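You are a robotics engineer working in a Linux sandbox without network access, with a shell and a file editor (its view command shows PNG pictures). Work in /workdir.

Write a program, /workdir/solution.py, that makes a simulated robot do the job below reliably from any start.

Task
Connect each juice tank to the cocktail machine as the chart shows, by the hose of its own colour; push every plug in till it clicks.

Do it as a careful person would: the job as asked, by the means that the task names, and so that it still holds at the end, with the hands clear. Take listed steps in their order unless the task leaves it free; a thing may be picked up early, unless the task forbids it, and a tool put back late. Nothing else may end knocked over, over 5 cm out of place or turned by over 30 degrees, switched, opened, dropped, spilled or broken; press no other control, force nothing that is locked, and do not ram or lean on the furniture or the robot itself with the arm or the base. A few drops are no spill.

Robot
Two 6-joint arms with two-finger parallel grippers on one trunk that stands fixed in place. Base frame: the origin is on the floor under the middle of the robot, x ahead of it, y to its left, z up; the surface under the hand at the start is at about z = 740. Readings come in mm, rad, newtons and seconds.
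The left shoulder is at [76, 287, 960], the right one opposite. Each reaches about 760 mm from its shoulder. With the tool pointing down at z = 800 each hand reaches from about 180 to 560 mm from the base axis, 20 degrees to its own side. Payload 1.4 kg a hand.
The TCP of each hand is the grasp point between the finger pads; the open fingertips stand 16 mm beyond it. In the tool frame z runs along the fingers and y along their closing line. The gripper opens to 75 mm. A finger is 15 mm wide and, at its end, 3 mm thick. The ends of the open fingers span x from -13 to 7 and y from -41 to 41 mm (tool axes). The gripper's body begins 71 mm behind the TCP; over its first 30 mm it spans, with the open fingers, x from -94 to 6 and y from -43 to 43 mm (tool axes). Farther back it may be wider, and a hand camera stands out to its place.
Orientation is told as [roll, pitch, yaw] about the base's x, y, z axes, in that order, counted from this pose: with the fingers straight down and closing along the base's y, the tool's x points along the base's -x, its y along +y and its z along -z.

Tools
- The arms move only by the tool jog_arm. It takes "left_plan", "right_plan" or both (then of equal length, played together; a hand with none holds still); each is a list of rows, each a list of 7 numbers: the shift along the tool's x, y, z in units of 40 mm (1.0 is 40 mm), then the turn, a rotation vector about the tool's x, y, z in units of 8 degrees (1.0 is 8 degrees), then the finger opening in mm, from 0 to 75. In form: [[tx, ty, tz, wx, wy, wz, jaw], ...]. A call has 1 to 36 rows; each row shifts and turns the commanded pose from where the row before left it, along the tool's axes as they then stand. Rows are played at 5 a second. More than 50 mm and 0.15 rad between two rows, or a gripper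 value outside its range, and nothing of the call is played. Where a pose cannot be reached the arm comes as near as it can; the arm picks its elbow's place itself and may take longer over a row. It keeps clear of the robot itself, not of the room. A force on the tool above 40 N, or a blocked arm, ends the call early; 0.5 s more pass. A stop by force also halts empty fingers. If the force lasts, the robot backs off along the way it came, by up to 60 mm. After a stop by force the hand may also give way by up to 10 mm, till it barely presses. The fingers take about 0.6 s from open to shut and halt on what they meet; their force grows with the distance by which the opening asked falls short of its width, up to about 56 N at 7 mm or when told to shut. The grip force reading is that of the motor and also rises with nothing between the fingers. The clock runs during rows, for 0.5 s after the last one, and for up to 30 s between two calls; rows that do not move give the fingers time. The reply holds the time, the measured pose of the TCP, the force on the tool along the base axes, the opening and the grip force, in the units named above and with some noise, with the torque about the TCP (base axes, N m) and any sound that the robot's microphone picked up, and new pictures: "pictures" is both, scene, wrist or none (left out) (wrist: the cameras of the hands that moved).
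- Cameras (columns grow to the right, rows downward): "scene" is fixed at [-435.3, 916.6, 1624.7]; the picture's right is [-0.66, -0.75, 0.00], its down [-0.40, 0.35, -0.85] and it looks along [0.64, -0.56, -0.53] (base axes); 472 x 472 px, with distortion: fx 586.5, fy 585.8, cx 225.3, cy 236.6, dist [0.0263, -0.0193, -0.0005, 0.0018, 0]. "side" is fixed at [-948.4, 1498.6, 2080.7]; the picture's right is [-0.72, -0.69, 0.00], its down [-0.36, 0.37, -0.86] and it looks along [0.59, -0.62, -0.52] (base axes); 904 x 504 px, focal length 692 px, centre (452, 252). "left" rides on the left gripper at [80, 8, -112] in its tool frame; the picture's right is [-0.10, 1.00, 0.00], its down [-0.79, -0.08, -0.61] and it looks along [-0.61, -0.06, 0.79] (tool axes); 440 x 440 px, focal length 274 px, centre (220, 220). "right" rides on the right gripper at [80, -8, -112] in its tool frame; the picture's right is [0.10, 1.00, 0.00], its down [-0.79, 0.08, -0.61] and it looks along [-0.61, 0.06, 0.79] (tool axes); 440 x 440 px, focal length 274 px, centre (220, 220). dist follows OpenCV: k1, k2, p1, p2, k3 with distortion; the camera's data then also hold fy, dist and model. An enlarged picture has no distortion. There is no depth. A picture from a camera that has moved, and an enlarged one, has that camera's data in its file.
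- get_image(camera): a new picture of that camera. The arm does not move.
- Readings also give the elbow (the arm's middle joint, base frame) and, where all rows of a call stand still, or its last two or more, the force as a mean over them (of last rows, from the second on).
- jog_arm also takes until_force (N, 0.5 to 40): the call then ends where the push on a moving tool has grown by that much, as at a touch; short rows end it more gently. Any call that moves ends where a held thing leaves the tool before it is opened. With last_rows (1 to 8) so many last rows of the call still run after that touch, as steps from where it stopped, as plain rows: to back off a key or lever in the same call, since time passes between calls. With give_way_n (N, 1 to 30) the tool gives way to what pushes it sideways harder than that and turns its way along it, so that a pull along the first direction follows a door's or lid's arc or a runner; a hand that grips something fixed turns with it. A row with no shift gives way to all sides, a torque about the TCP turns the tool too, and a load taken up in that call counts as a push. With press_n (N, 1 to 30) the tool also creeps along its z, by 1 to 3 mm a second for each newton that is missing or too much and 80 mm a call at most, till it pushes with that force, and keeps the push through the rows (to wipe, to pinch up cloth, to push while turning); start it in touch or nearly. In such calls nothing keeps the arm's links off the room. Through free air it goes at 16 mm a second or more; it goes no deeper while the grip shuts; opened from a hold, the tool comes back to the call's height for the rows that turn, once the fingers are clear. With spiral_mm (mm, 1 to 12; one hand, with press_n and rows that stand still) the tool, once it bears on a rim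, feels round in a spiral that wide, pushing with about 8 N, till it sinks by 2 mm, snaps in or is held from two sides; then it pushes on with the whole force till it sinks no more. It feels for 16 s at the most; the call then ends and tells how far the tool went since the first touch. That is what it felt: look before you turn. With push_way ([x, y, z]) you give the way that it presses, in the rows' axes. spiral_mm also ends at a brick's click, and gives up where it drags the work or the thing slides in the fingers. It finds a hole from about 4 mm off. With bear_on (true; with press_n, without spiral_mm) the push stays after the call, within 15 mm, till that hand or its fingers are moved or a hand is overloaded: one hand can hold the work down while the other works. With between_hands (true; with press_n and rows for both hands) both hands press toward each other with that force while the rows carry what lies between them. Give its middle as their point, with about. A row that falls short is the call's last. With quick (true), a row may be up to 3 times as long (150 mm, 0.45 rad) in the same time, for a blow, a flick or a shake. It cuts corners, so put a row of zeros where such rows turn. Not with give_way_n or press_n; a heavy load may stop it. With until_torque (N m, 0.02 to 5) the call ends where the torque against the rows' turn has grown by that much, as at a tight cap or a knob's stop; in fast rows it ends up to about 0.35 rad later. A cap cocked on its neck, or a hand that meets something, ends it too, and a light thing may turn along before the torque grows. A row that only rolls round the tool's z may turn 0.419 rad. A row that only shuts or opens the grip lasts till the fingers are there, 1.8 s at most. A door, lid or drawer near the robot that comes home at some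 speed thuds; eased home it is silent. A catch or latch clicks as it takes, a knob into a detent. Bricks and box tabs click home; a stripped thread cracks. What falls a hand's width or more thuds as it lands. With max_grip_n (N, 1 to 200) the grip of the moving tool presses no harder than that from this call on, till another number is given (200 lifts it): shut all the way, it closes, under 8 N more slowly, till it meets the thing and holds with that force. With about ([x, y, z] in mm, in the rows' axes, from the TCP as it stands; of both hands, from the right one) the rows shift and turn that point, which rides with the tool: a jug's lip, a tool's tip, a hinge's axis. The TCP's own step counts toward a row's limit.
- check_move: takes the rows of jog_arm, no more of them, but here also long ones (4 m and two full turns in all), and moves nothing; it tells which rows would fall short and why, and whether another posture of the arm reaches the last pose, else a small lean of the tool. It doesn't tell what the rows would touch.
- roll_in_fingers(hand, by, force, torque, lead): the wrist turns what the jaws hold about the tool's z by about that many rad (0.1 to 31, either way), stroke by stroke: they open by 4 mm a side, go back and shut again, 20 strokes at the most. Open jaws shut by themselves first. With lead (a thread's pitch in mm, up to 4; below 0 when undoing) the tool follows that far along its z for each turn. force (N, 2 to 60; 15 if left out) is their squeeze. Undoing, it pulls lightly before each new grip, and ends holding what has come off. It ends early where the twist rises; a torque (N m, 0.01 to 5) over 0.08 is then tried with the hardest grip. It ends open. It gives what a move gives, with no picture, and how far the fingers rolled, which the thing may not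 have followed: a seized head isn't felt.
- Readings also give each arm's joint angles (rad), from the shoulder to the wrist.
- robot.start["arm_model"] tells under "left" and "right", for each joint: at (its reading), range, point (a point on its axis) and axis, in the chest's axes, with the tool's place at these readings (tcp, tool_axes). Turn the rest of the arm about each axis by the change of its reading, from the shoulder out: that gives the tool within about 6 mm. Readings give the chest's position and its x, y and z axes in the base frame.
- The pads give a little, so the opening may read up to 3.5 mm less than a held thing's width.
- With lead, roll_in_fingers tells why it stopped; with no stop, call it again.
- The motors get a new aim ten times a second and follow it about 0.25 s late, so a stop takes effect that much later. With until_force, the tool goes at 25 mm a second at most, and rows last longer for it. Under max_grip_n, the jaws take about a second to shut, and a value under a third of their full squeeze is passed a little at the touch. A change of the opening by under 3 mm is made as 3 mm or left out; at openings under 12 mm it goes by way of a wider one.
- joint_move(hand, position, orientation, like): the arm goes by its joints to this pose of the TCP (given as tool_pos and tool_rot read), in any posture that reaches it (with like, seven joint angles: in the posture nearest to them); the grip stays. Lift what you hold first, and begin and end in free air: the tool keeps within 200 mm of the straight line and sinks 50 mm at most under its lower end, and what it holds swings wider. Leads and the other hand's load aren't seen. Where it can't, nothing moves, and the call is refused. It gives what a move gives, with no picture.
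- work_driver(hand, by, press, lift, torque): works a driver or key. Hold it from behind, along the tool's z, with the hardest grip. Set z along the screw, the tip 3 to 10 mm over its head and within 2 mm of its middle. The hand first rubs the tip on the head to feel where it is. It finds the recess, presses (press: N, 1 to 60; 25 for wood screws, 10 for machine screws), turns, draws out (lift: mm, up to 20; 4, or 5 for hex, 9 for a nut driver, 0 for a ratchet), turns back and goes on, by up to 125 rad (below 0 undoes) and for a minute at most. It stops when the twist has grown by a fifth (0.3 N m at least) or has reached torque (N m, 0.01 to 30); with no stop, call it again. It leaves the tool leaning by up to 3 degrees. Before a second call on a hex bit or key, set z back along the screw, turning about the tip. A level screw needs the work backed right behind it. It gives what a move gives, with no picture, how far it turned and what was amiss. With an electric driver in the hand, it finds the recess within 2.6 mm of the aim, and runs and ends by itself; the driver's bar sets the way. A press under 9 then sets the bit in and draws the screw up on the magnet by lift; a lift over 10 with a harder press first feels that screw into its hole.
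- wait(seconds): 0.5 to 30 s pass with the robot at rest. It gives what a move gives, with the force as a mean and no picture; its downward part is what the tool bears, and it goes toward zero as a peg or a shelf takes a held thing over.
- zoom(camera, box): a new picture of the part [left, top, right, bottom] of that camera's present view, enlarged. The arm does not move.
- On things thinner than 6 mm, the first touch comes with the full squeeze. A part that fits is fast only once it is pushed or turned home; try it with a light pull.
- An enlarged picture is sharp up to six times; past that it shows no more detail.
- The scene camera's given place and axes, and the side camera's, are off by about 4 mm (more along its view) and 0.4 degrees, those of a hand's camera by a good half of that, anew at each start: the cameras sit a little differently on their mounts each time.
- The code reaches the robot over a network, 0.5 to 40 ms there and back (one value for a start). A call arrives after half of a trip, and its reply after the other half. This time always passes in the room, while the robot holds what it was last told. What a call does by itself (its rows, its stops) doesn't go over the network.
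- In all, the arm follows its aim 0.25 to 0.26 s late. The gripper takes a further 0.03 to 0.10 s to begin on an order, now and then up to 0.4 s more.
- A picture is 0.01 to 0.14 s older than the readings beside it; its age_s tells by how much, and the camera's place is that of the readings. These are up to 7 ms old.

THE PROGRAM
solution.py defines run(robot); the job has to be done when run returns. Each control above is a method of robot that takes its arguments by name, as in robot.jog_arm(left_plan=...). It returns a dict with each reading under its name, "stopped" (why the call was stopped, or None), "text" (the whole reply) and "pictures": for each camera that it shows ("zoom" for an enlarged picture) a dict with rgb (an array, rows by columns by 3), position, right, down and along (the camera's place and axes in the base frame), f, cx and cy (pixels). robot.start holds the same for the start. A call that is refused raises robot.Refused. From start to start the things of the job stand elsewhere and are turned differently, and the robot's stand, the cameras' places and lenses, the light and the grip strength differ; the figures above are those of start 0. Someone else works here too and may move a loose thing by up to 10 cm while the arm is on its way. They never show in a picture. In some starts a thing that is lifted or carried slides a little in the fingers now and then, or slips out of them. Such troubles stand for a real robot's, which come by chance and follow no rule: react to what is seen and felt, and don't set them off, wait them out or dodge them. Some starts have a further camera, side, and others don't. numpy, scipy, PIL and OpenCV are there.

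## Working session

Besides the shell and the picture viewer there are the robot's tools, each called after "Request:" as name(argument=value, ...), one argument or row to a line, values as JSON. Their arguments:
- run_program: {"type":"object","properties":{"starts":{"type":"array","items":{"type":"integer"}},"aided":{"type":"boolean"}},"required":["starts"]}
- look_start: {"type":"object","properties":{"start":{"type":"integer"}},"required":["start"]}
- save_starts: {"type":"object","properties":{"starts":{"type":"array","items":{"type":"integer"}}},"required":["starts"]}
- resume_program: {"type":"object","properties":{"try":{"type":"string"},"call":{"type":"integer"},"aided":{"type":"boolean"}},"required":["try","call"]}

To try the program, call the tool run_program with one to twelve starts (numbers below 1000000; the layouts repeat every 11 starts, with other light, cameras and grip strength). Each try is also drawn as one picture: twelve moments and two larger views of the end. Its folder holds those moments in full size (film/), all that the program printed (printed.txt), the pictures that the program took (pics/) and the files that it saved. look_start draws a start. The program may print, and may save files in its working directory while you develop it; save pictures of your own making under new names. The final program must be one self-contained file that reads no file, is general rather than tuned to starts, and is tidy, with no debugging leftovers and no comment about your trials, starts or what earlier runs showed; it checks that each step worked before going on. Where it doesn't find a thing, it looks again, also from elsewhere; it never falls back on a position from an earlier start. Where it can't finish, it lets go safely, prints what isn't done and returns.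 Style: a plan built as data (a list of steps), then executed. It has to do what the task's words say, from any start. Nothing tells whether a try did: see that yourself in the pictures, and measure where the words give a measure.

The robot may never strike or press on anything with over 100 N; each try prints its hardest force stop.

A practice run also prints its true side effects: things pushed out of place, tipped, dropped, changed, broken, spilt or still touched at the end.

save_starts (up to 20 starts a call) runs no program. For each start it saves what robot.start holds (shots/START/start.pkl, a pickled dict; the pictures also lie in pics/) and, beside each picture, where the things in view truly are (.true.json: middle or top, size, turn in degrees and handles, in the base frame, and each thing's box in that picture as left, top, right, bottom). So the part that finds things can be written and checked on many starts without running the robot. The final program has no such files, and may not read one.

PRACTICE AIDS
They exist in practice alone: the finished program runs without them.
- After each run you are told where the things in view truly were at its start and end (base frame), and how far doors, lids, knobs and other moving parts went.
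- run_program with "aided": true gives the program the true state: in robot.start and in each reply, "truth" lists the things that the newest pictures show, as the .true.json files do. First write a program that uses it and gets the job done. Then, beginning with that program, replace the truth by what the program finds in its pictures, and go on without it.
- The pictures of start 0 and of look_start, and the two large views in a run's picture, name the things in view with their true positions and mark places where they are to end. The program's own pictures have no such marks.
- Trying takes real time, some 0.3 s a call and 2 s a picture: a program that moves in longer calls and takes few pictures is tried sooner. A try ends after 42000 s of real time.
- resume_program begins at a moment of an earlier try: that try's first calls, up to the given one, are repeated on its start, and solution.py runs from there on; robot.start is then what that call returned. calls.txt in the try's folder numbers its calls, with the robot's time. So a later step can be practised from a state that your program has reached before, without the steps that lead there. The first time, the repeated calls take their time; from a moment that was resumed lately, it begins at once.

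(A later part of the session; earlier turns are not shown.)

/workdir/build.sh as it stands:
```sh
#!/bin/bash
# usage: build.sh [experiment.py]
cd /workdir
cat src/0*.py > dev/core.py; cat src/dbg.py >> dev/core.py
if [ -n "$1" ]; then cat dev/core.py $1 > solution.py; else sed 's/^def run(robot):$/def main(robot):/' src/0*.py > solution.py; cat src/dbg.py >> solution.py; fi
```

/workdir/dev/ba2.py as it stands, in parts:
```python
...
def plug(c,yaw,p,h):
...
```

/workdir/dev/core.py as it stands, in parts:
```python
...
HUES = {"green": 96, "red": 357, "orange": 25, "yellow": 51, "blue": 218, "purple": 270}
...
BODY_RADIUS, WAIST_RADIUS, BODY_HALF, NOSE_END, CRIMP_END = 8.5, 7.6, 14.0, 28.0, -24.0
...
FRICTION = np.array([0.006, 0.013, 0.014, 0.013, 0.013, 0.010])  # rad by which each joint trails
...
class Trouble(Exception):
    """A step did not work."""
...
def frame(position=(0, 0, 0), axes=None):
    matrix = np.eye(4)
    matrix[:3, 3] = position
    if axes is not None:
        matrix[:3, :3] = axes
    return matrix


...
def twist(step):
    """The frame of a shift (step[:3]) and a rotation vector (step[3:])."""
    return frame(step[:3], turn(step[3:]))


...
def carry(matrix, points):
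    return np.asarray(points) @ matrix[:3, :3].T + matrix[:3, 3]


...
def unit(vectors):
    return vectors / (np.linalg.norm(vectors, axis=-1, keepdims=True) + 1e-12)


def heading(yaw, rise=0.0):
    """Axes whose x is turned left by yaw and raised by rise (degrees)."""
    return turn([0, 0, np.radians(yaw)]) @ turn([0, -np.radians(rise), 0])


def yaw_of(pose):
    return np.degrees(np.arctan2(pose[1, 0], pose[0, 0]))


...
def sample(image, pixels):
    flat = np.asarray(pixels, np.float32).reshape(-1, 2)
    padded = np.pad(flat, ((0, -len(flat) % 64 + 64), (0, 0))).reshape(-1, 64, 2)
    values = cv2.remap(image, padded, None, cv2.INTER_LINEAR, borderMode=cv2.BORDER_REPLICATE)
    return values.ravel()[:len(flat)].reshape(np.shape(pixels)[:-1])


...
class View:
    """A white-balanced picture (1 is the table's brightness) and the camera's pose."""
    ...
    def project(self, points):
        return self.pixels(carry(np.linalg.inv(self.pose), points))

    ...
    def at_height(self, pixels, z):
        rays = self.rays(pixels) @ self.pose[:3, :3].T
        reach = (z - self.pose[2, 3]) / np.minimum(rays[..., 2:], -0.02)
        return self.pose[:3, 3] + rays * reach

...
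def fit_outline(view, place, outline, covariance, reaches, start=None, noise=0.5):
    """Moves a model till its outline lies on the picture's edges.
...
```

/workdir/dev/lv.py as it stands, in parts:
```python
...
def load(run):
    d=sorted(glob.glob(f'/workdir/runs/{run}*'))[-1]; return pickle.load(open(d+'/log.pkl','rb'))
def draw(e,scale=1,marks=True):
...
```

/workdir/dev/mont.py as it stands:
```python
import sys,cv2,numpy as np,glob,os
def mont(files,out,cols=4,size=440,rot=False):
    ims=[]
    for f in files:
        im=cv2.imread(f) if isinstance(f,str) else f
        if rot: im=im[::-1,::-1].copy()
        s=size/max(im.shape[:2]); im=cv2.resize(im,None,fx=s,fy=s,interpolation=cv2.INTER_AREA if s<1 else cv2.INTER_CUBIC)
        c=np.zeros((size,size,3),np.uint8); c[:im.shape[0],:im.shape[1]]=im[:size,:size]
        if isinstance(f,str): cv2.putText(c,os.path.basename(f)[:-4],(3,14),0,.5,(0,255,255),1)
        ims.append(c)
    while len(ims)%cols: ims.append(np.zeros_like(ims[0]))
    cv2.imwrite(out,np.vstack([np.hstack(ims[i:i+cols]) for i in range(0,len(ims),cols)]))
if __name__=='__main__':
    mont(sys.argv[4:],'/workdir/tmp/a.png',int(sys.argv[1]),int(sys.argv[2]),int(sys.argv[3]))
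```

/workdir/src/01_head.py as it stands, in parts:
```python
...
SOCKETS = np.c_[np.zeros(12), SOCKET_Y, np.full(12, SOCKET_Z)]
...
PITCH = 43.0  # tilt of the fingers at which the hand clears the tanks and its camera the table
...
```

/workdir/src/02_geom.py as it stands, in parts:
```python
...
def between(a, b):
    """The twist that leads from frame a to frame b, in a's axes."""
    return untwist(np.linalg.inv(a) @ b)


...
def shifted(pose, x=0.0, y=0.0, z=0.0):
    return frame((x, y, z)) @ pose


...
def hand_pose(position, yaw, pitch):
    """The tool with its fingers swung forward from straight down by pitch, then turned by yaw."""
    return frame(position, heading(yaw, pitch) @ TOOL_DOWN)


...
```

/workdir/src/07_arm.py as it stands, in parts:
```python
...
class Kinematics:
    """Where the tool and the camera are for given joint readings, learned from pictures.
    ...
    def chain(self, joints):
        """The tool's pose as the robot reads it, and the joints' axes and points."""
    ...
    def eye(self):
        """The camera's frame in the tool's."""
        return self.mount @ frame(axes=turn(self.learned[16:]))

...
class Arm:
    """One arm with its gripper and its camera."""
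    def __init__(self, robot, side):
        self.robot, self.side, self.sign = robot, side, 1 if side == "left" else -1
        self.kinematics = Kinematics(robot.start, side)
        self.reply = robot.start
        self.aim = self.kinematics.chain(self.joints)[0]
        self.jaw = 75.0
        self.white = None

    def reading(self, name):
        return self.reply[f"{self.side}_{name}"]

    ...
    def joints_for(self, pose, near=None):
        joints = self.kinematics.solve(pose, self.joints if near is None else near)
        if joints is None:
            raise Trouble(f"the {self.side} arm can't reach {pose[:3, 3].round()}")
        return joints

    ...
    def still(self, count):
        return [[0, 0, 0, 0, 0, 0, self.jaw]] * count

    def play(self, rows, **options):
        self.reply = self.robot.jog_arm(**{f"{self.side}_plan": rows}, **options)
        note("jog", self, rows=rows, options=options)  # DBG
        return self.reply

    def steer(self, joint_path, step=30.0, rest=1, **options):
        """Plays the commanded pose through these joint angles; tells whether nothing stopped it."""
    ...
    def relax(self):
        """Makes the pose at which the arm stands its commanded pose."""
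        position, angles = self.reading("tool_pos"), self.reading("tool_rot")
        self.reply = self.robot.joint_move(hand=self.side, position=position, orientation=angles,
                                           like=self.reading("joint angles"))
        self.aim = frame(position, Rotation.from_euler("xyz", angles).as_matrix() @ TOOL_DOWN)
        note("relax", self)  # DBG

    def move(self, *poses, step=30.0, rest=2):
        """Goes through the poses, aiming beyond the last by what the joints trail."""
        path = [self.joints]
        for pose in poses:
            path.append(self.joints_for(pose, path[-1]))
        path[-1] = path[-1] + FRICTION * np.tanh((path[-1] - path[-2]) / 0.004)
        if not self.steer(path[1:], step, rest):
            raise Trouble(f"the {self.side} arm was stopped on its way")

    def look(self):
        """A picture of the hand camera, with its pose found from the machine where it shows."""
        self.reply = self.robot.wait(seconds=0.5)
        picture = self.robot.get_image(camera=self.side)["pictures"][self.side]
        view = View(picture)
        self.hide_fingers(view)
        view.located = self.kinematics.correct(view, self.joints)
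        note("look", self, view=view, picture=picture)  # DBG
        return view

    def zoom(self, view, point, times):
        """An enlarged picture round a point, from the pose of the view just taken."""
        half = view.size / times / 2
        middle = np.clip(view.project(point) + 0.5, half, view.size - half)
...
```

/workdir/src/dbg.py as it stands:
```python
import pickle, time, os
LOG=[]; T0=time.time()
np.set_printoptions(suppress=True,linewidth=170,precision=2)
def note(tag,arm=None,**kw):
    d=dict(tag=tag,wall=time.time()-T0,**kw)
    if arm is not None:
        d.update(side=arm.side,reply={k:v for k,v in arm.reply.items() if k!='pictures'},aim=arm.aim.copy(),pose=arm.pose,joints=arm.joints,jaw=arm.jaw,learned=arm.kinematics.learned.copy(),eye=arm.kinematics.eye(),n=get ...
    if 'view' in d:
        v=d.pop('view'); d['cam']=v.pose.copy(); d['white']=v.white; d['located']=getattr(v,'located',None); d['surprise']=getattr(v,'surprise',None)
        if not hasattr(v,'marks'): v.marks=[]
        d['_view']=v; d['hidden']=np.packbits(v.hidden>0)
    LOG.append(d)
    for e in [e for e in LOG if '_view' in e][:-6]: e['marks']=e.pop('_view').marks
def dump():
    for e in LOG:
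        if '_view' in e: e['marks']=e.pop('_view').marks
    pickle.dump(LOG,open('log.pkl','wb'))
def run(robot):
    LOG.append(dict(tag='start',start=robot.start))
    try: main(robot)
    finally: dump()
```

View /workdir/tmp/a.png

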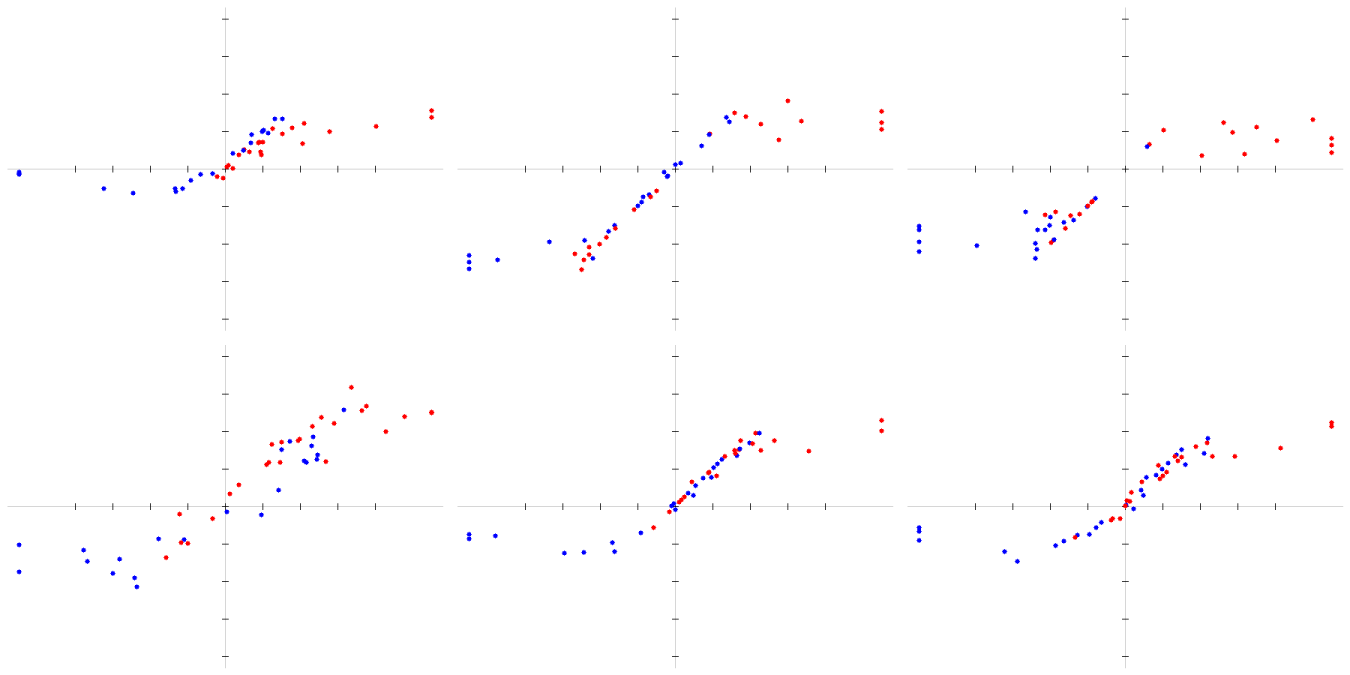

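```bash
cd /workdir/src; cat > 05_plugs.py <<'EOF'
# ---------------------------------------------------------------- plugs

AHEAD = np.array([1.0, 0.0, 0.0])


def plug_outline(colour, flanks=True):
    """The outline of a plug's coloured body: its flanks and the rims of its two ends."""

    def outline(eye):
        distance = max(np.hypot(eye[1], eye[2]), 1e-3)
        near = eye * [0, 1, 1] / distance
        aside = np.cross(AHEAD, near)
        parts = []
        stations = [(s, 8.35) for s in (11.5, 9, -9.5, -12)] + [(s, 7.5) for s in (5, 2, -1, -4)]
        for along, radius in stations if flanks and distance > 30 else []:
            lean = radius / distance
            for sign in (1, -1):
                out = near * lean + sign * aside * np.sqrt(1 - lean ** 2)
                parts.append((along * AHEAD + radius * out, AHEAD, out))
        for end in (1, -1):
            facing = eye[0] * end > BODY_HALF
            steep = distance > 0.8 * abs(eye[0])
            angles = ([-72, -60, 60, 72] if steep else [-75, -60, -45, -30, 30, 45, 60, 75]) \
                if facing else np.linspace(-56, 56, 9)
            for angle in np.radians(angles):
                out = (-near if facing else near) * np.cos(angle) + aside * np.sin(angle)
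                parts.append((end * BODY_HALF * AHEAD + 8.05 * out, np.cross(AHEAD, out), end * AHEAD))
        return (*map(np.array, zip(*parts)), np.full(len(parts), colour))

    return outline


def plug_pose(base, x):
    """A plug's frame, shifted by x[:3] and swung about its own y and z by x[3:]."""
    return base @ twist(np.r_[x[:3], 0, x[3:]])


def plug_marks(view, middles, directions, along, across, toward):
    """The pixels of marks on plugs: along the axis, across it and toward the camera, in mm."""
    sight = view.pose[:3, 3] - middles
    aside = unit(np.cross(directions, sight))
    near = np.cross(aside, directions)
    grid = np.array([(a, b, toward) for a in along for b in across])
    axes = np.stack([directions, aside, near], -2)
    return view.project(middles[..., None, :] + grid @ axes)


def plug_likeness(view, colour, middles, directions):
    """How well the colour fills the bodies of plugs that lie so, and how well it ends there."""
    mask = view.mask(colour).astype(np.float32)

    def share(*marks):
        return sample(mask, plug_marks(view, middles, directions, *marks)).mean(-1)

    body = share(np.linspace(-12, 12, 9), (-6, -3, 0, 3, 6), 0)
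    flanks = share(np.linspace(-11, 11, 6), (-10.5, 10.5), 0)
    ends = share((20, 23, 26), (-2, 2), 4) + share((-17, -20, -23), (-3, 0, 3), 5.5)
    return body - 0.25 * flanks - 0.25 * ends


def nose_evidence(view, colour, pose):
    """Above zero if the plug points the way its frame does: nose ahead, hose behind."""
    mask, evidence = view.mask(colour).astype(np.float32), 0.0
    for sign in (1, -1):
        def marks(*where):
            return plug_marks(view, pose[:3, 3], sign * pose[:3, 0], *where)

        shaft = sample(view.grey, marks(np.arange(17, 28, 0.5), (-1.5, 0, 1.5), 3.8)).reshape(-1, 3).mean(1)
        ring = max(min(shaft[:i].max(), shaft[i:].max()) - shaft[i] for i in range(7, 16))
        hose = sample(mask, marks((-27, -29, -31, -33), np.arange(-4, 5), 2)).reshape(4, -1).max(1).mean()
        evidence += sign * (min(2 * ring, 1.0) + 0.8 * hose)
    return evidence


def fit_plug(view, colour, guess, doubt, reaches):
    """The pose of a plug near a guess, and the share of its outline that fits."""
    inverse = np.linalg.inv(view.pose)
    covariance = np.diag(np.r_[doubt[:3], np.radians(doubt[3:])] ** 2)
    x, _, shown, fits = fit_outline(view, lambda x: inverse @ plug_pose(guess, x),
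                                    plug_outline(colour), covariance, reaches)
    return plug_pose(guess, x), fits.sum() / max(shown.sum(), 0.7 * len(shown))


def find_plugs(view, colour):
    """The plugs of a colour that lie on the table, as (pose, how sure, from 0 to 1)."""
    mask = cv2.morphologyEx(view.mask(colour).astype(np.uint8), cv2.MORPH_CLOSE, np.ones((3, 3)))
    thickness = cv2.distanceTransform(mask, cv2.DIST_L2, 5)
    pixels = np.argwhere(thickness > 2.5)[:, ::-1].astype(float)
    if not len(pixels):
        return []
    places = view.at_height(pixels, BODY_RADIUS)
    scale = view.f / np.maximum((places - view.pose[:3, 3]) @ view.pose[:3, 2], 1)
    width = sample(thickness, pixels) / scale
    places = places[(width > 5.2) & (width < 16) & (places[:, 0] < -8) & (places[:, 0] > -300)
                    & (np.abs(places[:, 1]) < 600) & (scale > 0.55)]
    if not len(places):
        return []
    places = np.unique((places / [1.5, 1.5, 0.5]).round(), axis=0) * [1.5, 1.5, 0.5]
    yaws = np.arange(0, 360, 8)
    directions = np.array([heading(yaw)[:, 0] for yaw in yaws])
    middles, directions = np.broadcast_arrays(places[:, None], directions[None])
    scores = plug_likeness(view, colour, middles, directions)
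    plugs = []
    while scores.max() > 0.6 and len(plugs) < 6:
        i, j = np.unravel_index(scores.argmax(), scores.shape)
        reach = 3.0 * view.f / np.linalg.norm(places[i] - view.pose[:3, 3])
        pose, fit = fit_plug(view, colour, frame(places[i], heading(yaws[j])), (4, 4, 1.0, 3, 12),
                             (max(reach, 3), max(reach / 2, 2.5), 2))
        evidence = nose_evidence(view, colour, pose)
        if evidence < 0:
            pose = pose @ frame(axes=heading(180))
        scores[np.linalg.norm(places - places[i], axis=1) < 9] = 0
        if fit > 0.5 and all(np.linalg.norm(pose[:3, 3] - other[:3, 3]) > 13 for other, _ in plugs):
            plugs.append((pose, fit * min(1.0, 0.5 + abs(evidence))))
            scores[np.linalg.norm(places - pose[:3, 3], axis=1) < 12] = 0
    return sorted(plugs, key=lambda plug: -plug[1])


EOF
python3 - <<'EOF'
s=open('07_arm.py').read()
old=s[s.index('    def move(self, *poses'):s.index('    def look(self)')]
new='''    def move(self, *poses, step=30.0, rest=2):
        """Goes through the poses, aiming beyond the last by what each joint trails."""
        path = [self.joints]
        for pose in poses:
            path.append(self.joints_for(pose, path[-1]))
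        goal, way = path[-1], path[-1] - path[-2]
        side, busy = (way > 0).astype(int), np.abs(way) > 0.0008
        lead = np.where(busy, self.lag[side, range(6)], self.lag.mean(0))
        if not self.steer(path[1:-1] + [goal + lead], step, rest):
            raise Trouble(f"the {self.side} arm was stopped on its way")
        short = np.clip(goal - self.joints, -0.008, 0.008)
        self.lag[side, range(6)] += np.where(busy, 0.6 * short, 0)

    def settle(self, pose, point=(0, 0, 0), tolerance=(1.5, 1.0, 1.0), tries=6):
        """Corrects the arm till a point of the tool is within tolerance of where pose puts it."""
        for _ in range(tries):
            if (np.abs(carry(self.pose, point) - carry(pose, point)) < tolerance).all():
                return True
            self.move(pose, step=8.0, rest=1)
        return False

'''
s=s.replace(old,new).replace("        self.white = None\n","        self.lag = np.array([-FRICTION, FRICTION])\n")
open('07_arm.py','w').write(s)
EOF
cd ..; ./build.sh dev/e3.py; cd dev; cat > t8.py <<'EOF'
from core import *
from lv import *
import time
L=load('005'); ims=[]
def view_of(e):
    v=View(e['picture'],e['white'],e['cam']); v.hidden=np.unpackbits(e['hidden']).reshape(440,440).astype(np.float32); v.marks=[]; return v
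for i in (6,8,10,12,139,141,143,145):
    e=L[i]; v=view_of(e); t=time.time(); out=[]
    for c in HUES:
        for p,q in find_plugs(v,c): out.append(f'{c[:3]} {p[0,3]:.1f},{p[1,3]:.1f},{p[2,3]:.1f} y{yaw_of(p):.0f} r{np.degrees(p[2,0]):.0f} q{q:.2f}')
    print(i,round(time.time()-t,2),' | '.join(out)); e['marks']=v.marks; ims.append(draw(e))
mont(ims,'/workdir/tmp/a.png',4,440)
EOF
python3 t8.py
```

```text
6 0.26 gre -87.0,348.6,8.2 y6 r-0 q1.00 | gre -93.3,408.7,8.3 y0 r0 q1.00 | red -73.8,301.3,8.2 y16 r-0 q1.00 | red -71.5,246.3,8.3 y18 r-1 q1.00 | ora -74.5,108.0,8.4 y-12 r-0 q1.00 | ora -67.7,154.1,8.3 y-14 r0 q1.00
8 0.41 red -69.6,245.9,7.9 y18 r-2 q1.00 | red -73.2,301.1,8.4 y16 r0 q0.88 | ora -74.0,107.0,8.4 y-12 r-0 q1.00 | ora -66.9,153.1,8.1 y-13 r1 q1.00 | yel -109.5,-46.5,8.3 y-17 r-0 q0.93 | yel -92.9,11.6,8.4 y-17 r-0 q0.93 | blu -51.3,-224.2,8.4 y-18 r0 q0.93 | blu -44.2,-162.1,8.5 y-14 r-0 q0.90 | blu -38.6,-235.5,8.4 y-65 r-0 q0.55 | blu -29.4,-170.5,8.8 y-55 r-1 q0.52
10 0.17 ora -74.3,107.4,8.4 y-11 r0 q1.00 | ora -67.5,153.8,8.4 y-14 r-0 q1.00 | yel -93.2,12.2,8.5 y-17 r1 q0.97
12 0.25 red -74.4,301.3,8.3 y16 r-0 q0.97 | red -72.4,246.9,8.4 y16 r-0 q0.97 | ora -74.4,107.7,8.3 y-11 r-0 q1.00 | ora -67.6,154.1,8.3 y-14 r-0 q1.00 | yel -93.2,12.5,8.3 y-16 r-0 q1.00 | yel -110.0,-45.0,8.4 y-16 r-0 q1.00 | blu -46.0,-158.2,8.3 y-9 r-0 q1.00
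139 0.16 blu -53.6,-217.2,8.4 y-8 r0 q1.00 | blu -45.5,-157.9,8.3 y-8 r0 q1.00 | pur -80.8,-306.0,8.3 y-19 r0 q1.00 | pur -100.3,-362.8,8.5 y-19 r1 q1.00
141 0.43 red -57.9,267.7,8.3 y74 r0 q0.52 | ora -73.0,111.1,8.2 y-8 r0 q0.97 | ora -66.3,156.8,8.2 y-16 r1 q0.83 | ora -63.6,131.8,8.5 y-18 r-1 q0.55 | ora -70.8,144.4,8.3 y-20 r-1 q0.53 | yel -109.6,-45.1,8.9 y-19 r1 q1.00 | yel -92.6,13.4,8.6 y-17 r0 q1.00 | blu -44.1,-157.2,8.1 y-8 r0 q1.00 | blu -52.9,-217.2,8.4 y-8 r1 q0.97
143 0.21 yel -109.1,-45.2,8.7 y-17 r1 q1.00 | yel -92.4,12.4,8.8 y-18 r1 q1.00 | blu -44.4,-159.1,8.2 y-7 r1 q0.94 | blu -52.4,-219.1,8.2 y-6 r-0 q0.92
145 0.24 ora -67.2,154.9,8.4 y-16 r0 q1.00 | ora -74.2,108.2,8.5 y-11 r-0 q0.97 | yel -109.5,-45.2,8.4 y-17 r0 q1.00 | yel -92.9,12.5,8.5 y-16 r0 q1.00 | blu -45.7,-158.4,8.4 y-8 r0 q1.00 | blu -53.5,-217.9,8.3 y-8 r-0 q1.00 | pur -80.7,-306.8,8.3 y-18 r-0 q1.00
```

```bash
cd /workdir; cat > dev/ex.py <<'EOF'
def show(tag,a,extra=''):
    p=a.pose; r=a.reply
    txt=[l for l in r['text'].split('\n') if not l.startswith(('left_','right_','chest','t:','left joints','right joints'))]
    print(tag,'t',r['t'],p[:3,3].round(1),'pitch %.1f'%np.degrees(np.arctan2(np.hypot(p[0,2],p[1,2]),-p[2,2])),'F',a.reading('contact_force'),'open',a.reading('opening'),a.reading('gripper_force'),r['stopped'],txt,extra)
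def calib(a):
    s=a.sign
    for pos,yaw,pitch in [((-130,150,210),0,42),((-110,300,150),-10,25),((-120,200,90),-30,45),((-130,270,200),0,5)]:
        a.move(hand_pose((pos[0],s*pos[1],pos[2]),s*yaw,pitch)); v=a.look()
    return v
def grip_pose(plug,z=13.5,pitch=PITCH):
    p=carry(plug,(-8,0,0)); p[2]=z
    return hand_pose(p,yaw_of(plug),pitch)
def held(a,v,col,guess):
    c=a.zoom(v,carry(a.pose@guess,(0,0,0)),3)
    pose,q=fit_plug(c,col,a.pose@guess,(3,2,3,5,3),(24,12,6,3))
    h=np.linalg.inv(a.pose)@pose
    print('  held',between(guess,h)*[1,1,1,57,57,57],round(q,2),'tip',carry(pose,(28,0,0)),'dir',pose[:3,0]*57)
    return h
EOF
cat > dev/e4.py <<'EOF'
def main(robot):
    a=Arm(robot,'left'); b=Arm(robot,'right')
    b.move(hand_pose((-170,-330,240),0,25))
    a.relax()
    v=calib(a)
    col='green'
    plug=min(find_plugs(v,col),key=lambda p:p[0][1,3])[0]; print(plug[:3,3],yaw_of(plug))
    a.jaw=30
    g=grip_pose(plug)
    a.move(shifted(g,z=70),shifted(g,z=30)); v=a.look()
    plug,q=fit_plug(v,col,plug,(3,3,1,3,5),(6,3,2)); print(plug[:3,3],yaw_of(plug),q)
    g=grip_pose(plug)
    print(a.settle(shifted(g,z=18))); show('pre',a); 
    for z in (8,4,2,0,-2,-4,-6):
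        a.move(shifted(g,z=z),step=4); show(f'z{z}',a,a.reply.get('left_mean force'))
    v=a.look(); show('seen',a); robot.zoom(camera='scene',box=[190,270,330,410])
    a.move(shifted(g,z=4)); a.settle(g); show('at',a)
    guess=np.linalg.inv(a.pose)@plug
    a.jaw=0; a.play(a.still(1)); show('shut',a); a.play(a.still(3)); show('shut',a)
    v=a.look(); h=held(a,v,col,guess)
    a.move(shifted(g,x=-10,z=40)); v=a.look(); h=held(a,v,col,guess); show('lift',a)
    def at(gap): return frame(SOCKETS[0]+[-28-gap,0,0])@np.linalg.inv(h2)
    def level(h):
        x=h[:3,0]; y=unit(np.array([0,1.,0])-x*x[1]); return frame(h[:3,3],np.c_[x,y,np.cross(x,y)])
    h2=level(h)
    a.move(at(35),at(20)); v=a.look(); h=held(a,v,col,h); h2=level(h); show('hover',a)
    print(a.settle(at(5),carry(h,(28,0,0)))); v=a.look(); h=held(a,v,col,h); h2=level(h);show('near',a)
    print(a.settle(at(3),carry(h,(28,0,0))),carry(a.pose@h,(28,0,0)))
    pickle.dump((a.kinematics,a.aim,a.lag,h,robot._n),open('state.pkl','wb')); print('call',robot._n)
    way=a.aim[:3,:3].T@a.kinematics.chain(a.joints)[0][:3,:3]@a.pose[:3,:3].T@[1,0,0]
    for n in (10,20,28):
        a.play(a.still(10),press_n=n,push_way=way.tolist()); show(f'press{n}',a,carry(a.pose@h,(28,0,0)))
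        v=a.look(); h=held(a,v,col,h); robot.zoom(camera='scene',box=[130,260,270,400])
    a.relax(); show('relax',a)
    a.jaw=30; a.play(a.still(3)); a.move(a.pose@frame((0,0,-40))); v=a.look(); robot.zoom(camera='scene',box=[130,260,270,400])
EOF
cat dev/ex.py dev/e4.py > tmp/e.py; ./build.sh tmp/e.py
```

```text
(no output)
```

Request:
run_program(
  starts=[9],
  aided=true,
)

```text
start 9: the program crashed; ended at 60 s after 60 calls; force stops 1, the hardest at 54 N; side effects: cm green hose b is still touched; picture: runs/006_start9/film.png
truly, at the start (base frame, mm): green hose middle [297.0, 311.0, 744.0]; green hose plug middle [396.0, 375.0, 748.0], turned -71.0 degrees; green hose plug middle [414.0, 318.0, 748.0], turned -73.0 degrees; red hose middle [305.0, 216.0, 747.0]; red hose plug middle [413.0, 192.0, 748.0], turned -117.0 degrees; red hose plug middle [408.0, 171.0, 748.0], turned -100.0 degrees; orange hose middle [253.0, 73.0, 744.0]; orange hose plug middle [370.0, 83.0, 748.0], turned -100.0 degrees; orange hose plug middle [360.0, 24.0, 748.0], turned -100.0 degrees; yellow hose middle [252.0, -139.0, 746.0]; yellow hose plug middle [363.0, -151.0, 749.0], turned -81.0 degrees; yellow hose plug middle [365.0, -106.0, 748.0], turned -88.0 degrees; blue hose middle [278.0, -180.0, 744.0]; blue hose plug middle [367.0, -253.0, 748.0], turned -112.0 degrees; blue hose plug middle [396.0, -200.0, 748.0], turned -115.0 degrees; purple hose middle [276.0, -448.0, 744.0]
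truly, at the end (base frame, mm): green hose middle [324.0, 345.0, 760.0]; green hose plug middle [424.0, 408.0, 749.0], turned -75.0 degrees; green hose plug middle [449.0, 315.0, 776.0], turned -95.0 degrees; red hose middle [299.0, 215.0, 744.0]; red hose plug middle [409.0, 203.0, 749.0], turned -110.0 degrees; red hose plug middle [406.0, 173.0, 749.0], turned -98.0 degrees; orange hose middle [253.0, 73.0, 744.0]; orange hose plug middle [370.0, 83.0, 748.0], turned -100.0 degrees; orange hose plug middle [360.0, 24.0, 748.0], turned -100.0 degrees; yellow hose middle [252.0, -139.0, 746.0]; yellow hose plug middle [363.0, -151.0, 749.0], turned -81.0 degrees; yellow hose plug middle [365.0, -106.0, 748.0], turned -88.0 degrees; blue hose middle [278.0, -180.0, 744.0]; blue hose plug middle [367.0, -253.0, 748.0], turned -112.0 degrees; blue hose plug middle [396.0, -200.0, 748.0], turned -115.0 degrees; purple hose middle [276.0, -448.0, 744.0]
ch 43.6 F [-9.3, -2.3, 17.3] open 30.4 0.5 None [] [-9.24, -1.67, 17.4]
z-4 t 30.6 [-69.  347.5  16. ] pitch 43.6 F [-13.0, -3.4, 22.7] open 30.4 0.1 None [] [-13.27, -3.14, 22.33]
z-6 t 31.7 [-69.  347.6  15.8] pitch 43.6 F [-16.8, -3.7, 27.9] open 30.4 0.1 None [] [-16.53, -3.28, 27.24]
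seen t 32.8 [-69.2 349.   17.5] pitch 43.9 F [-17.2, -2.5, 27.8] open 30.4 0.3 None [] 
at t 40.7 [-68.4 348.3  17.7] pitch 43.7 F [-18.4, -2.3, 29.0] open 30.4 0.0 None [] 
shut t 41.5 [-64.8 347.6  19.3] pitch 44.2 F [-1.3, -1.2, 3.3] open 25.0 0.1 stopped in row 1 (left hand): the force on the tool passed its limit at 54 N (the readings are from after the stop); the commanded pose is now the measured one ['stops so far: 1, the hardest at 54 N', 'stopped in row 1 (left hand): the force on the tool passed its limit at 54 N (the readings are from after the stop); the commanded pose is now the measured one'] 
shut t 42.9 [-65.5 348.1  19.1] pitch 44.2 F [0.7, 0.5, -0.6] open 16.0 56.3 None ['stops so far: 1, the hardest at 54 N'] 
  held [-2.2  -1.4   0.32  0.   -0.71  0.14] 0.69 tip [-34.79 357.31  10.41] dir [53.31 20.1   1.69]
  held [-2.45 -1.45  0.34 -0.   -0.15  0.49] 0.69 tip [-46.18 356.83  68.87] dir [53.   20.66  3.62]
lift t 46.5 [-76.3 346.8  75.5] pitch 46.6 F [2.0, 1.2, -1.7] open 16.0 54.7 None ['stops so far: 1, the hardest at 54 N'] 
  held [-1.05  0.5   2.48  0.   -9.95  2.35] 0.56 tip [-26.41 351.14  53.  ] dir [55.99  3.46 10.11]
hover t 49.6 [-56.1 350.1  54.2] pitch 43.1 F [-1.9, -1.8, 1.4] open 16.0 56.0 None ['stops so far: 1, the hardest at 54 N'] 
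False
  held [-0.28  0.1   0.15 -0.    0.11 -0.27] 0.39 tip [ -4.81 357.17  41.24] dir [56.99  1.19 -0.16]
near t 57.6 [-33.6 357.2  47.7] pitch 32.9 F [0.1, 0.3, 2.1] open 16.0 55.1 None ['stops so far: 1, the hardest at 54 N'] 
True [ -3.04 350.6   40.34]
Traceback (most recent call last):
  File "solution.py", line 672, in run
    try: main(robot)
         ~~~~^^^^^^^
  File "solution.py", line 720, in main
    pickle.dump((a.kinematics,a.aim,a.lag,h,robot._n),open('state.pkl','wb')); print('call',robot._n)
    ~~~~~~~~~~~^^^^^^^^^^^^^^^^^^^^^^^^^^^^^^^^^^^^^^^^^^^^^^^^^^^^^^^^^^^^^^
_pickle.PicklingError: Can't pickle <class '<run_path>.Kinematics'>: import of module '<run_path>' failed
```

```bash
cd /workdir; head -12 runs/006_start9/printed.txt | cut -c1-200; python3 dev/lv.py 006 4 440 1 "P[4:16]"; ls runs/006_start9/pics/*zoom.png
```

```text
[-63.72 351.76   8.35] 20.516625362169556
[-62.93 350.46   8.8 ] 20.749912274967972 0.8181818181818182
True
pre t 22.3 [-70.7 348.1  31.6] pitch 43.0 F [0.2, -1.1, 1.0] open 30.4 0.1 None [] 
z8 t 24.1 [-69.8 347.1  22.1] pitch 43.1 F [-0.2, 0.3, 2.4] open 30.4 0.1 None [] [-0.08, -0.03, 1.88]
z4 t 25.4 [-69.6 348.2  17.9] pitch 43.2 F [-0.3, -0.5, 2.8] open 30.4 0.1 None [] [0.32, -0.29, 2.3]
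z2 t 26.6 [-68.8 346.8  17.5] pitch 43.4 F [-1.4, 0.1, 4.6] open 30.4 0.1 None [] [-0.72, -0.03, 4.77]
z0 t 27.9 [-69.  348.4  17.1] pitch 43.5 F [-5.1, -1.2, 11.0] open 30.4 0.0 None [] [-4.7, -1.24, 9.25]
z-2 t 29.2 [-68.9 346.9  16.4] pitch 43.6 F [-9.3, -2.3, 17.3] open 30.4 0.5 None [] [-9.24, -1.67, 17.4]
z-4 t 30.6 [-69.  347.5  16. ] pitch 43.6 F [-13.0, -3.4, 22.7] open 30.4 0.1 None [] [-13.27, -3.14, 22.33]
z-6 t 31.7 [-69.  347.6  15.8] pitch 43.6 F [-16.8, -3.7, 27.9] open 30.4 0.1 None [] [-16.53, -3.28, 27.24]
seen t 32.8 [-69.2 349.   17.5] pitch 43.9 F [-17.2, -2.5, 27.8] open 30.4 0.3 None [] 
runs/006_start9/pics/034_zoom.png
runs/006_start9/pics/048_zoom.png
runs/006_start9/pics/053_zoom.png
runs/006_start9/pics/057_zoom.png
runs/006_start9/pics/068_zoom.png
```

View /workdir/tmp/a.png

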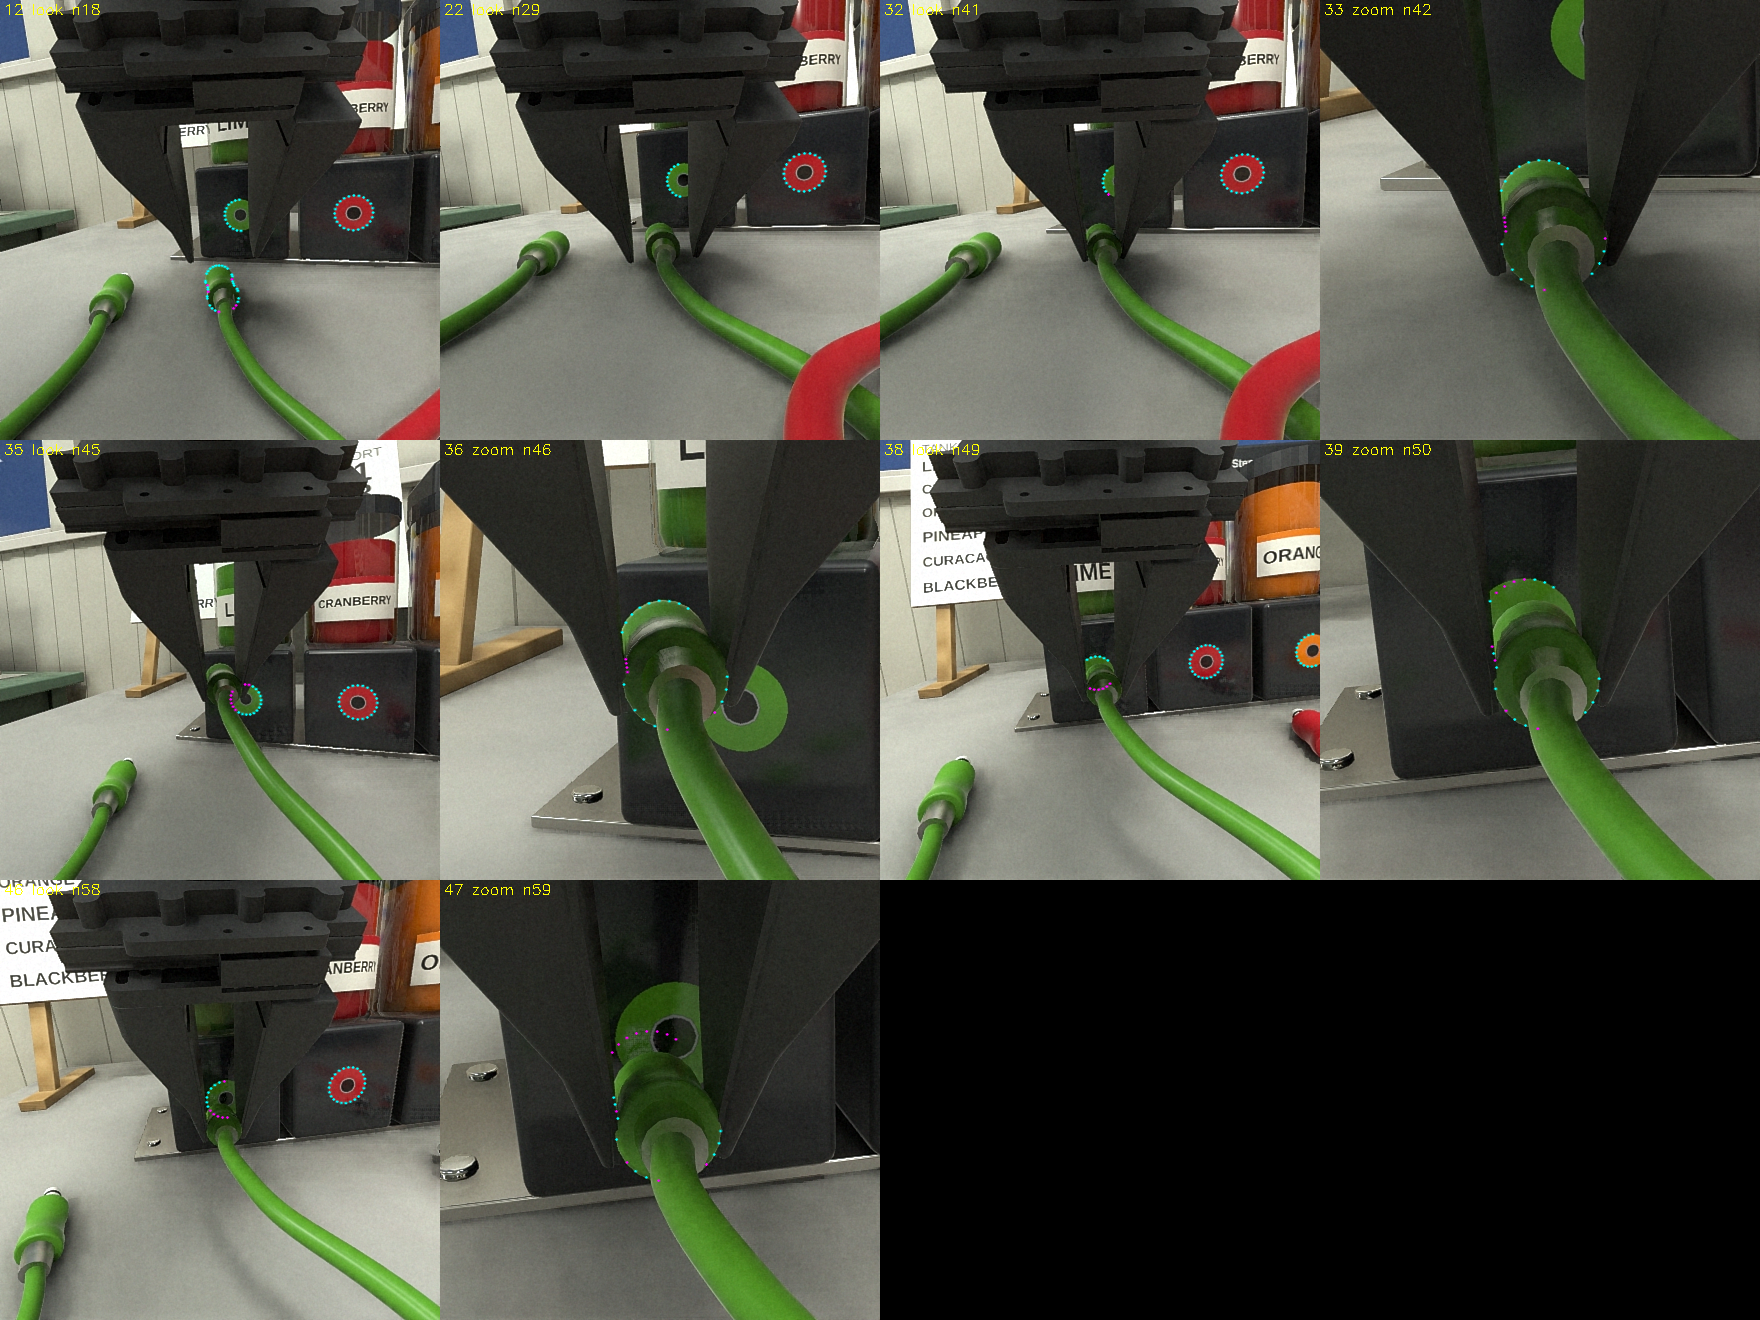

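```bash
cd /workdir; cat >> dev/ex.py <<'EOF'
def level(h):
    x=h[:3,0]; y=unit(np.array([0,1.,0])-x*x[1]); return frame(h[:3,3],np.c_[x,y,np.cross(x,y)])
def save(a,name,**kw):
    k=a.kinematics
    pickle.dump(dict(k=dict(k.__dict__),aim=a.aim,lag=a.lag,jaw=a.jaw,side=a.side,**kw),open(f'/workdir/tmp/{name}.pkl','wb')); print('saved at call',a.robot._n)
def restore(robot,name):
    d=pickle.load(open(f'/workdir/tmp/{name}.pkl','rb')); a=Arm.__new__(Arm); a.robot=robot; a.side=d['side']; a.sign=1 if a.side=='left' else -1
    a.kinematics=Kinematics.__new__(Kinematics); a.kinematics.__dict__.update(d['k']); a.aim=d['aim']; a.lag=d['lag']; a.jaw=d['jaw']; a.reply=robot.start
    return a,d
EOF
sed -i 's/z=13.5/z=19/' dev/ex.py
cat > dev/e4.py <<'EOF'
def main(robot):
    a=Arm(robot,'left'); b=Arm(robot,'right')
    b.move(hand_pose((-170,-330,240),0,25))
    a.relax()
    v=calib(a)
    col='green'
    plug=min(find_plugs(v,col),key=lambda p:p[0][1,3])[0]
    a.jaw=30
    g=grip_pose(plug)
    a.move(shifted(g,z=70),shifted(g,z=25)); v=a.look()
    plug,q=fit_plug(v,col,plug,(3,3,1,3,5),(6,3,2))
    g=grip_pose(plug)
    a.move(g,step=10); show('at',a); a.settle(g); show('at',a)
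    guess=np.linalg.inv(a.pose)@plug
    a.jaw=0; a.play(a.still(1)); show('shut',a)
    h=guess; h2=level(h)
    def at(gap,y=0,z=0): return frame(SOCKETS[0]+[-28-gap,y,z])@np.linalg.inv(h2)
    a.move(shifted(g,x=-10,z=35),at(25,-40)); v=a.look(); h=held(a,v,col,guess); h2=level(h); show('lift',a)
    a.move(at(20)); v=a.look(); show('hover',a)
    for i in range(4):
        a.move(at(5),step=8,rest=1); print('   tip',carry(a.pose@h,(28,0,0)),(a.pose@h)[:3,0]*57)
    v=a.look(); print('   tip',carry(a.pose@h,(28,0,0)))
    a.reply=robot.wait(seconds=.5)
    save(a,'s9a',h=h)
    way=a.pose[:3,:3].T@[1,0,0]
    for n in (10,20,28):
        a.play(a.still(10),press_n=n,push_way=way.tolist()); show(f'press{n}',a,carry(a.pose@h,(28,0,0)))
        v=a.look(); print('   tip',carry(a.pose@h,(28,0,0))); a.zoom(v,carry(a.pose@h,(0,0,0)),3); robot.zoom(camera='scene',box=[130,260,270,400])
    a.relax(); show('relax',a)
    a.jaw=30; a.play(a.still(3)); a.move(a.pose@frame((0,0,-40))); v=a.look(); robot.zoom(camera='scene',box=[130,260,270,400])
EOF
cat dev/ex.py dev/e4.py > tmp/e.py; ./build.sh tmp/e.py
```

```text
(no output)
```

Request:
run_program(
  starts=[9],
  aided=true,
)

```text
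start 9: the program ran to its end; ended at 53 s after 56 calls; force stops 0; side effects: none; picture: runs/007_start9/film.png
truly, at the start (base frame, mm): green hose middle [297.0, 311.0, 744.0]; green hose plug middle [396.0, 375.0, 748.0], turned -71.0 degrees; green hose plug middle [414.0, 318.0, 748.0], turned -73.0 degrees; red hose middle [305.0, 216.0, 747.0]; red hose plug middle [413.0, 192.0, 748.0], turned -117.0 degrees; red hose plug middle [408.0, 171.0, 748.0], turned -100.0 degrees; orange hose middle [253.0, 73.0, 744.0]; orange hose plug middle [370.0, 83.0, 748.0], turned -100.0 degrees; orange hose plug middle [360.0, 24.0, 748.0], turned -100.0 degrees; yellow hose middle [252.0, -139.0, 746.0]; yellow hose plug middle [363.0, -151.0, 749.0], turned -81.0 degrees; yellow hose plug middle [365.0, -106.0, 748.0], turned -88.0 degrees; blue hose middle [278.0, -180.0, 744.0]; blue hose plug middle [367.0, -253.0, 748.0], turned -112.0 degrees; blue hose plug middle [396.0, -200.0, 748.0], turned -115.0 degrees; purple hose middle [276.0, -448.0, 744.0]
truly, at the end (base frame, mm): green hose middle [320.0, 340.0, 744.0]; green hose plug middle [422.0, 402.0, 749.0], turned -76.0 degrees; green hose plug middle [442.0, 317.0, 748.0], turned -87.0 degrees; red hose middle [308.0, 219.0, 744.0]; red hose plug middle [419.0, 198.0, 749.0], turned -114.0 degrees; red hose plug middle [408.0, 169.0, 749.0], turned -103.0 degrees; orange hose middle [253.0, 73.0, 744.0]; orange hose plug middle [370.0, 83.0, 748.0], turned -100.0 degrees; orange hose plug middle [360.0, 24.0, 748.0], turned -100.0 degrees; yellow hose middle [252.0, -139.0, 746.0]; yellow hose plug middle [363.0, -151.0, 749.0], turned -81.0 degrees; yellow hose plug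 middle [365.0, -106.0, 748.0], turned -88.0 degrees; blue hose middle [278.0, -180.0, 744.0]; blue hose plug middle [367.0, -253.0, 748.0], turned -112.0 degrees; blue hose plug middle [396.0, -200.0, 748.0], turned -115.0 degrees; purple hose middle [276.0, -448.0, 744.0]
at t 21.4 [-72.2 346.5  18.4] pitch 43.0 F [-0.8, 0.9, 1.2] open 30.4 0.1 None [] 
at t 23.7 [-70.3 348.   19.1] pitch 42.9 F [1.4, -1.2, -0.6] open 30.4 0.1 None [] 
shut t 24.7 [-70.5 348.   18.9] pitch 42.9 F [-0.2, 0.0, 1.1] open 15.6 55.3 None [] 
  held [-0.87 -1.03  0.8  -0.   -0.91  0.2 ] 0.82 tip [-20.98 313.14  44.3 ] dir [56.96  0.73  2.11]
lift t 27.9 [-56.1 314.   52.7] pitch 43.4 F [-3.2, 0.6, 1.0] open 15.6 55.0 None [] 
hover t 30.4 [-56.7 348.3  48. ] pitch 40.9 F [-2.8, -1.4, 1.4] open 15.6 55.3 None [] 
   tip [ -5.66 348.03  39.88] [57.   -0.19 -0.1 ]
   tip [ -3.69 350.77  40.79] [57.    0.04  0.05]
   tip [ -3.55 348.38  41.32] [57.   -0.32  0.17]
   tip [ -4.14 351.11  40.51] [57.    0.12  0.04]
   tip [ -3.97 350.61  41.27]
saved at call 36
press10 t 39.8 [-34.4 352.2  33.4] pitch 35.8 F [-8.0, 0.4, 1.9] open 15.6 55.0 None [] [ -0.7  351.08  20.4 ]
   tip [ -1.19 352.01  18.02]
press20 t 43.6 [-34.7 352.2  22.7] pitch 29.1 F [-26.6, 0.4, 14.2] open 15.6 54.9 None [] [ -2.72 350.98   5.92]
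   tip [ -2.83 351.4    5.61]
press28 t 47.3 [-36.7 351.8  22. ] pitch 27.8 F [-32.4, 1.6, 16.4] open 15.6 54.6 None [] [ -5.13 350.37   4.51]
   tip [ -4.84 350.48   5.22]
relax t 49.4 [-38.3 352.2  23.6] pitch 27.5 F [-5.4, -1.4, 5.4] open 15.6 55.2 None []
```

```bash
cd /workdir; python3 dev/lv.py 007 4 440 1 "P[5:13]"; python3 - <<'EOF'
import sys; sys.path.insert(0,'dev')
from lv import *
L=load('007')
for e in L:
    if e['tag']=='jog' and e['options']: print(e['reply']['text'].split('chest axes')[1][50:], e['reply']['left_torque'], e['joints'], e['reply']['t'])
EOF
```

```text
0.0, 1.0]] [-0.06, -0.09, -0.04] [-0.079  0.419  2.37  -0.278  1.489 -0.028] 39.8
9, -0.0001, 1.0]] [-0.32, -3.15, -0.18] [-0.075  0.478  2.255 -0.108  1.491 -0.024] 43.6
 -0.0001, 1.0]] [-0.33, -3.65, -0.2] [-0.075  0.48   2.239 -0.073  1.487 -0.026] 47.3
```

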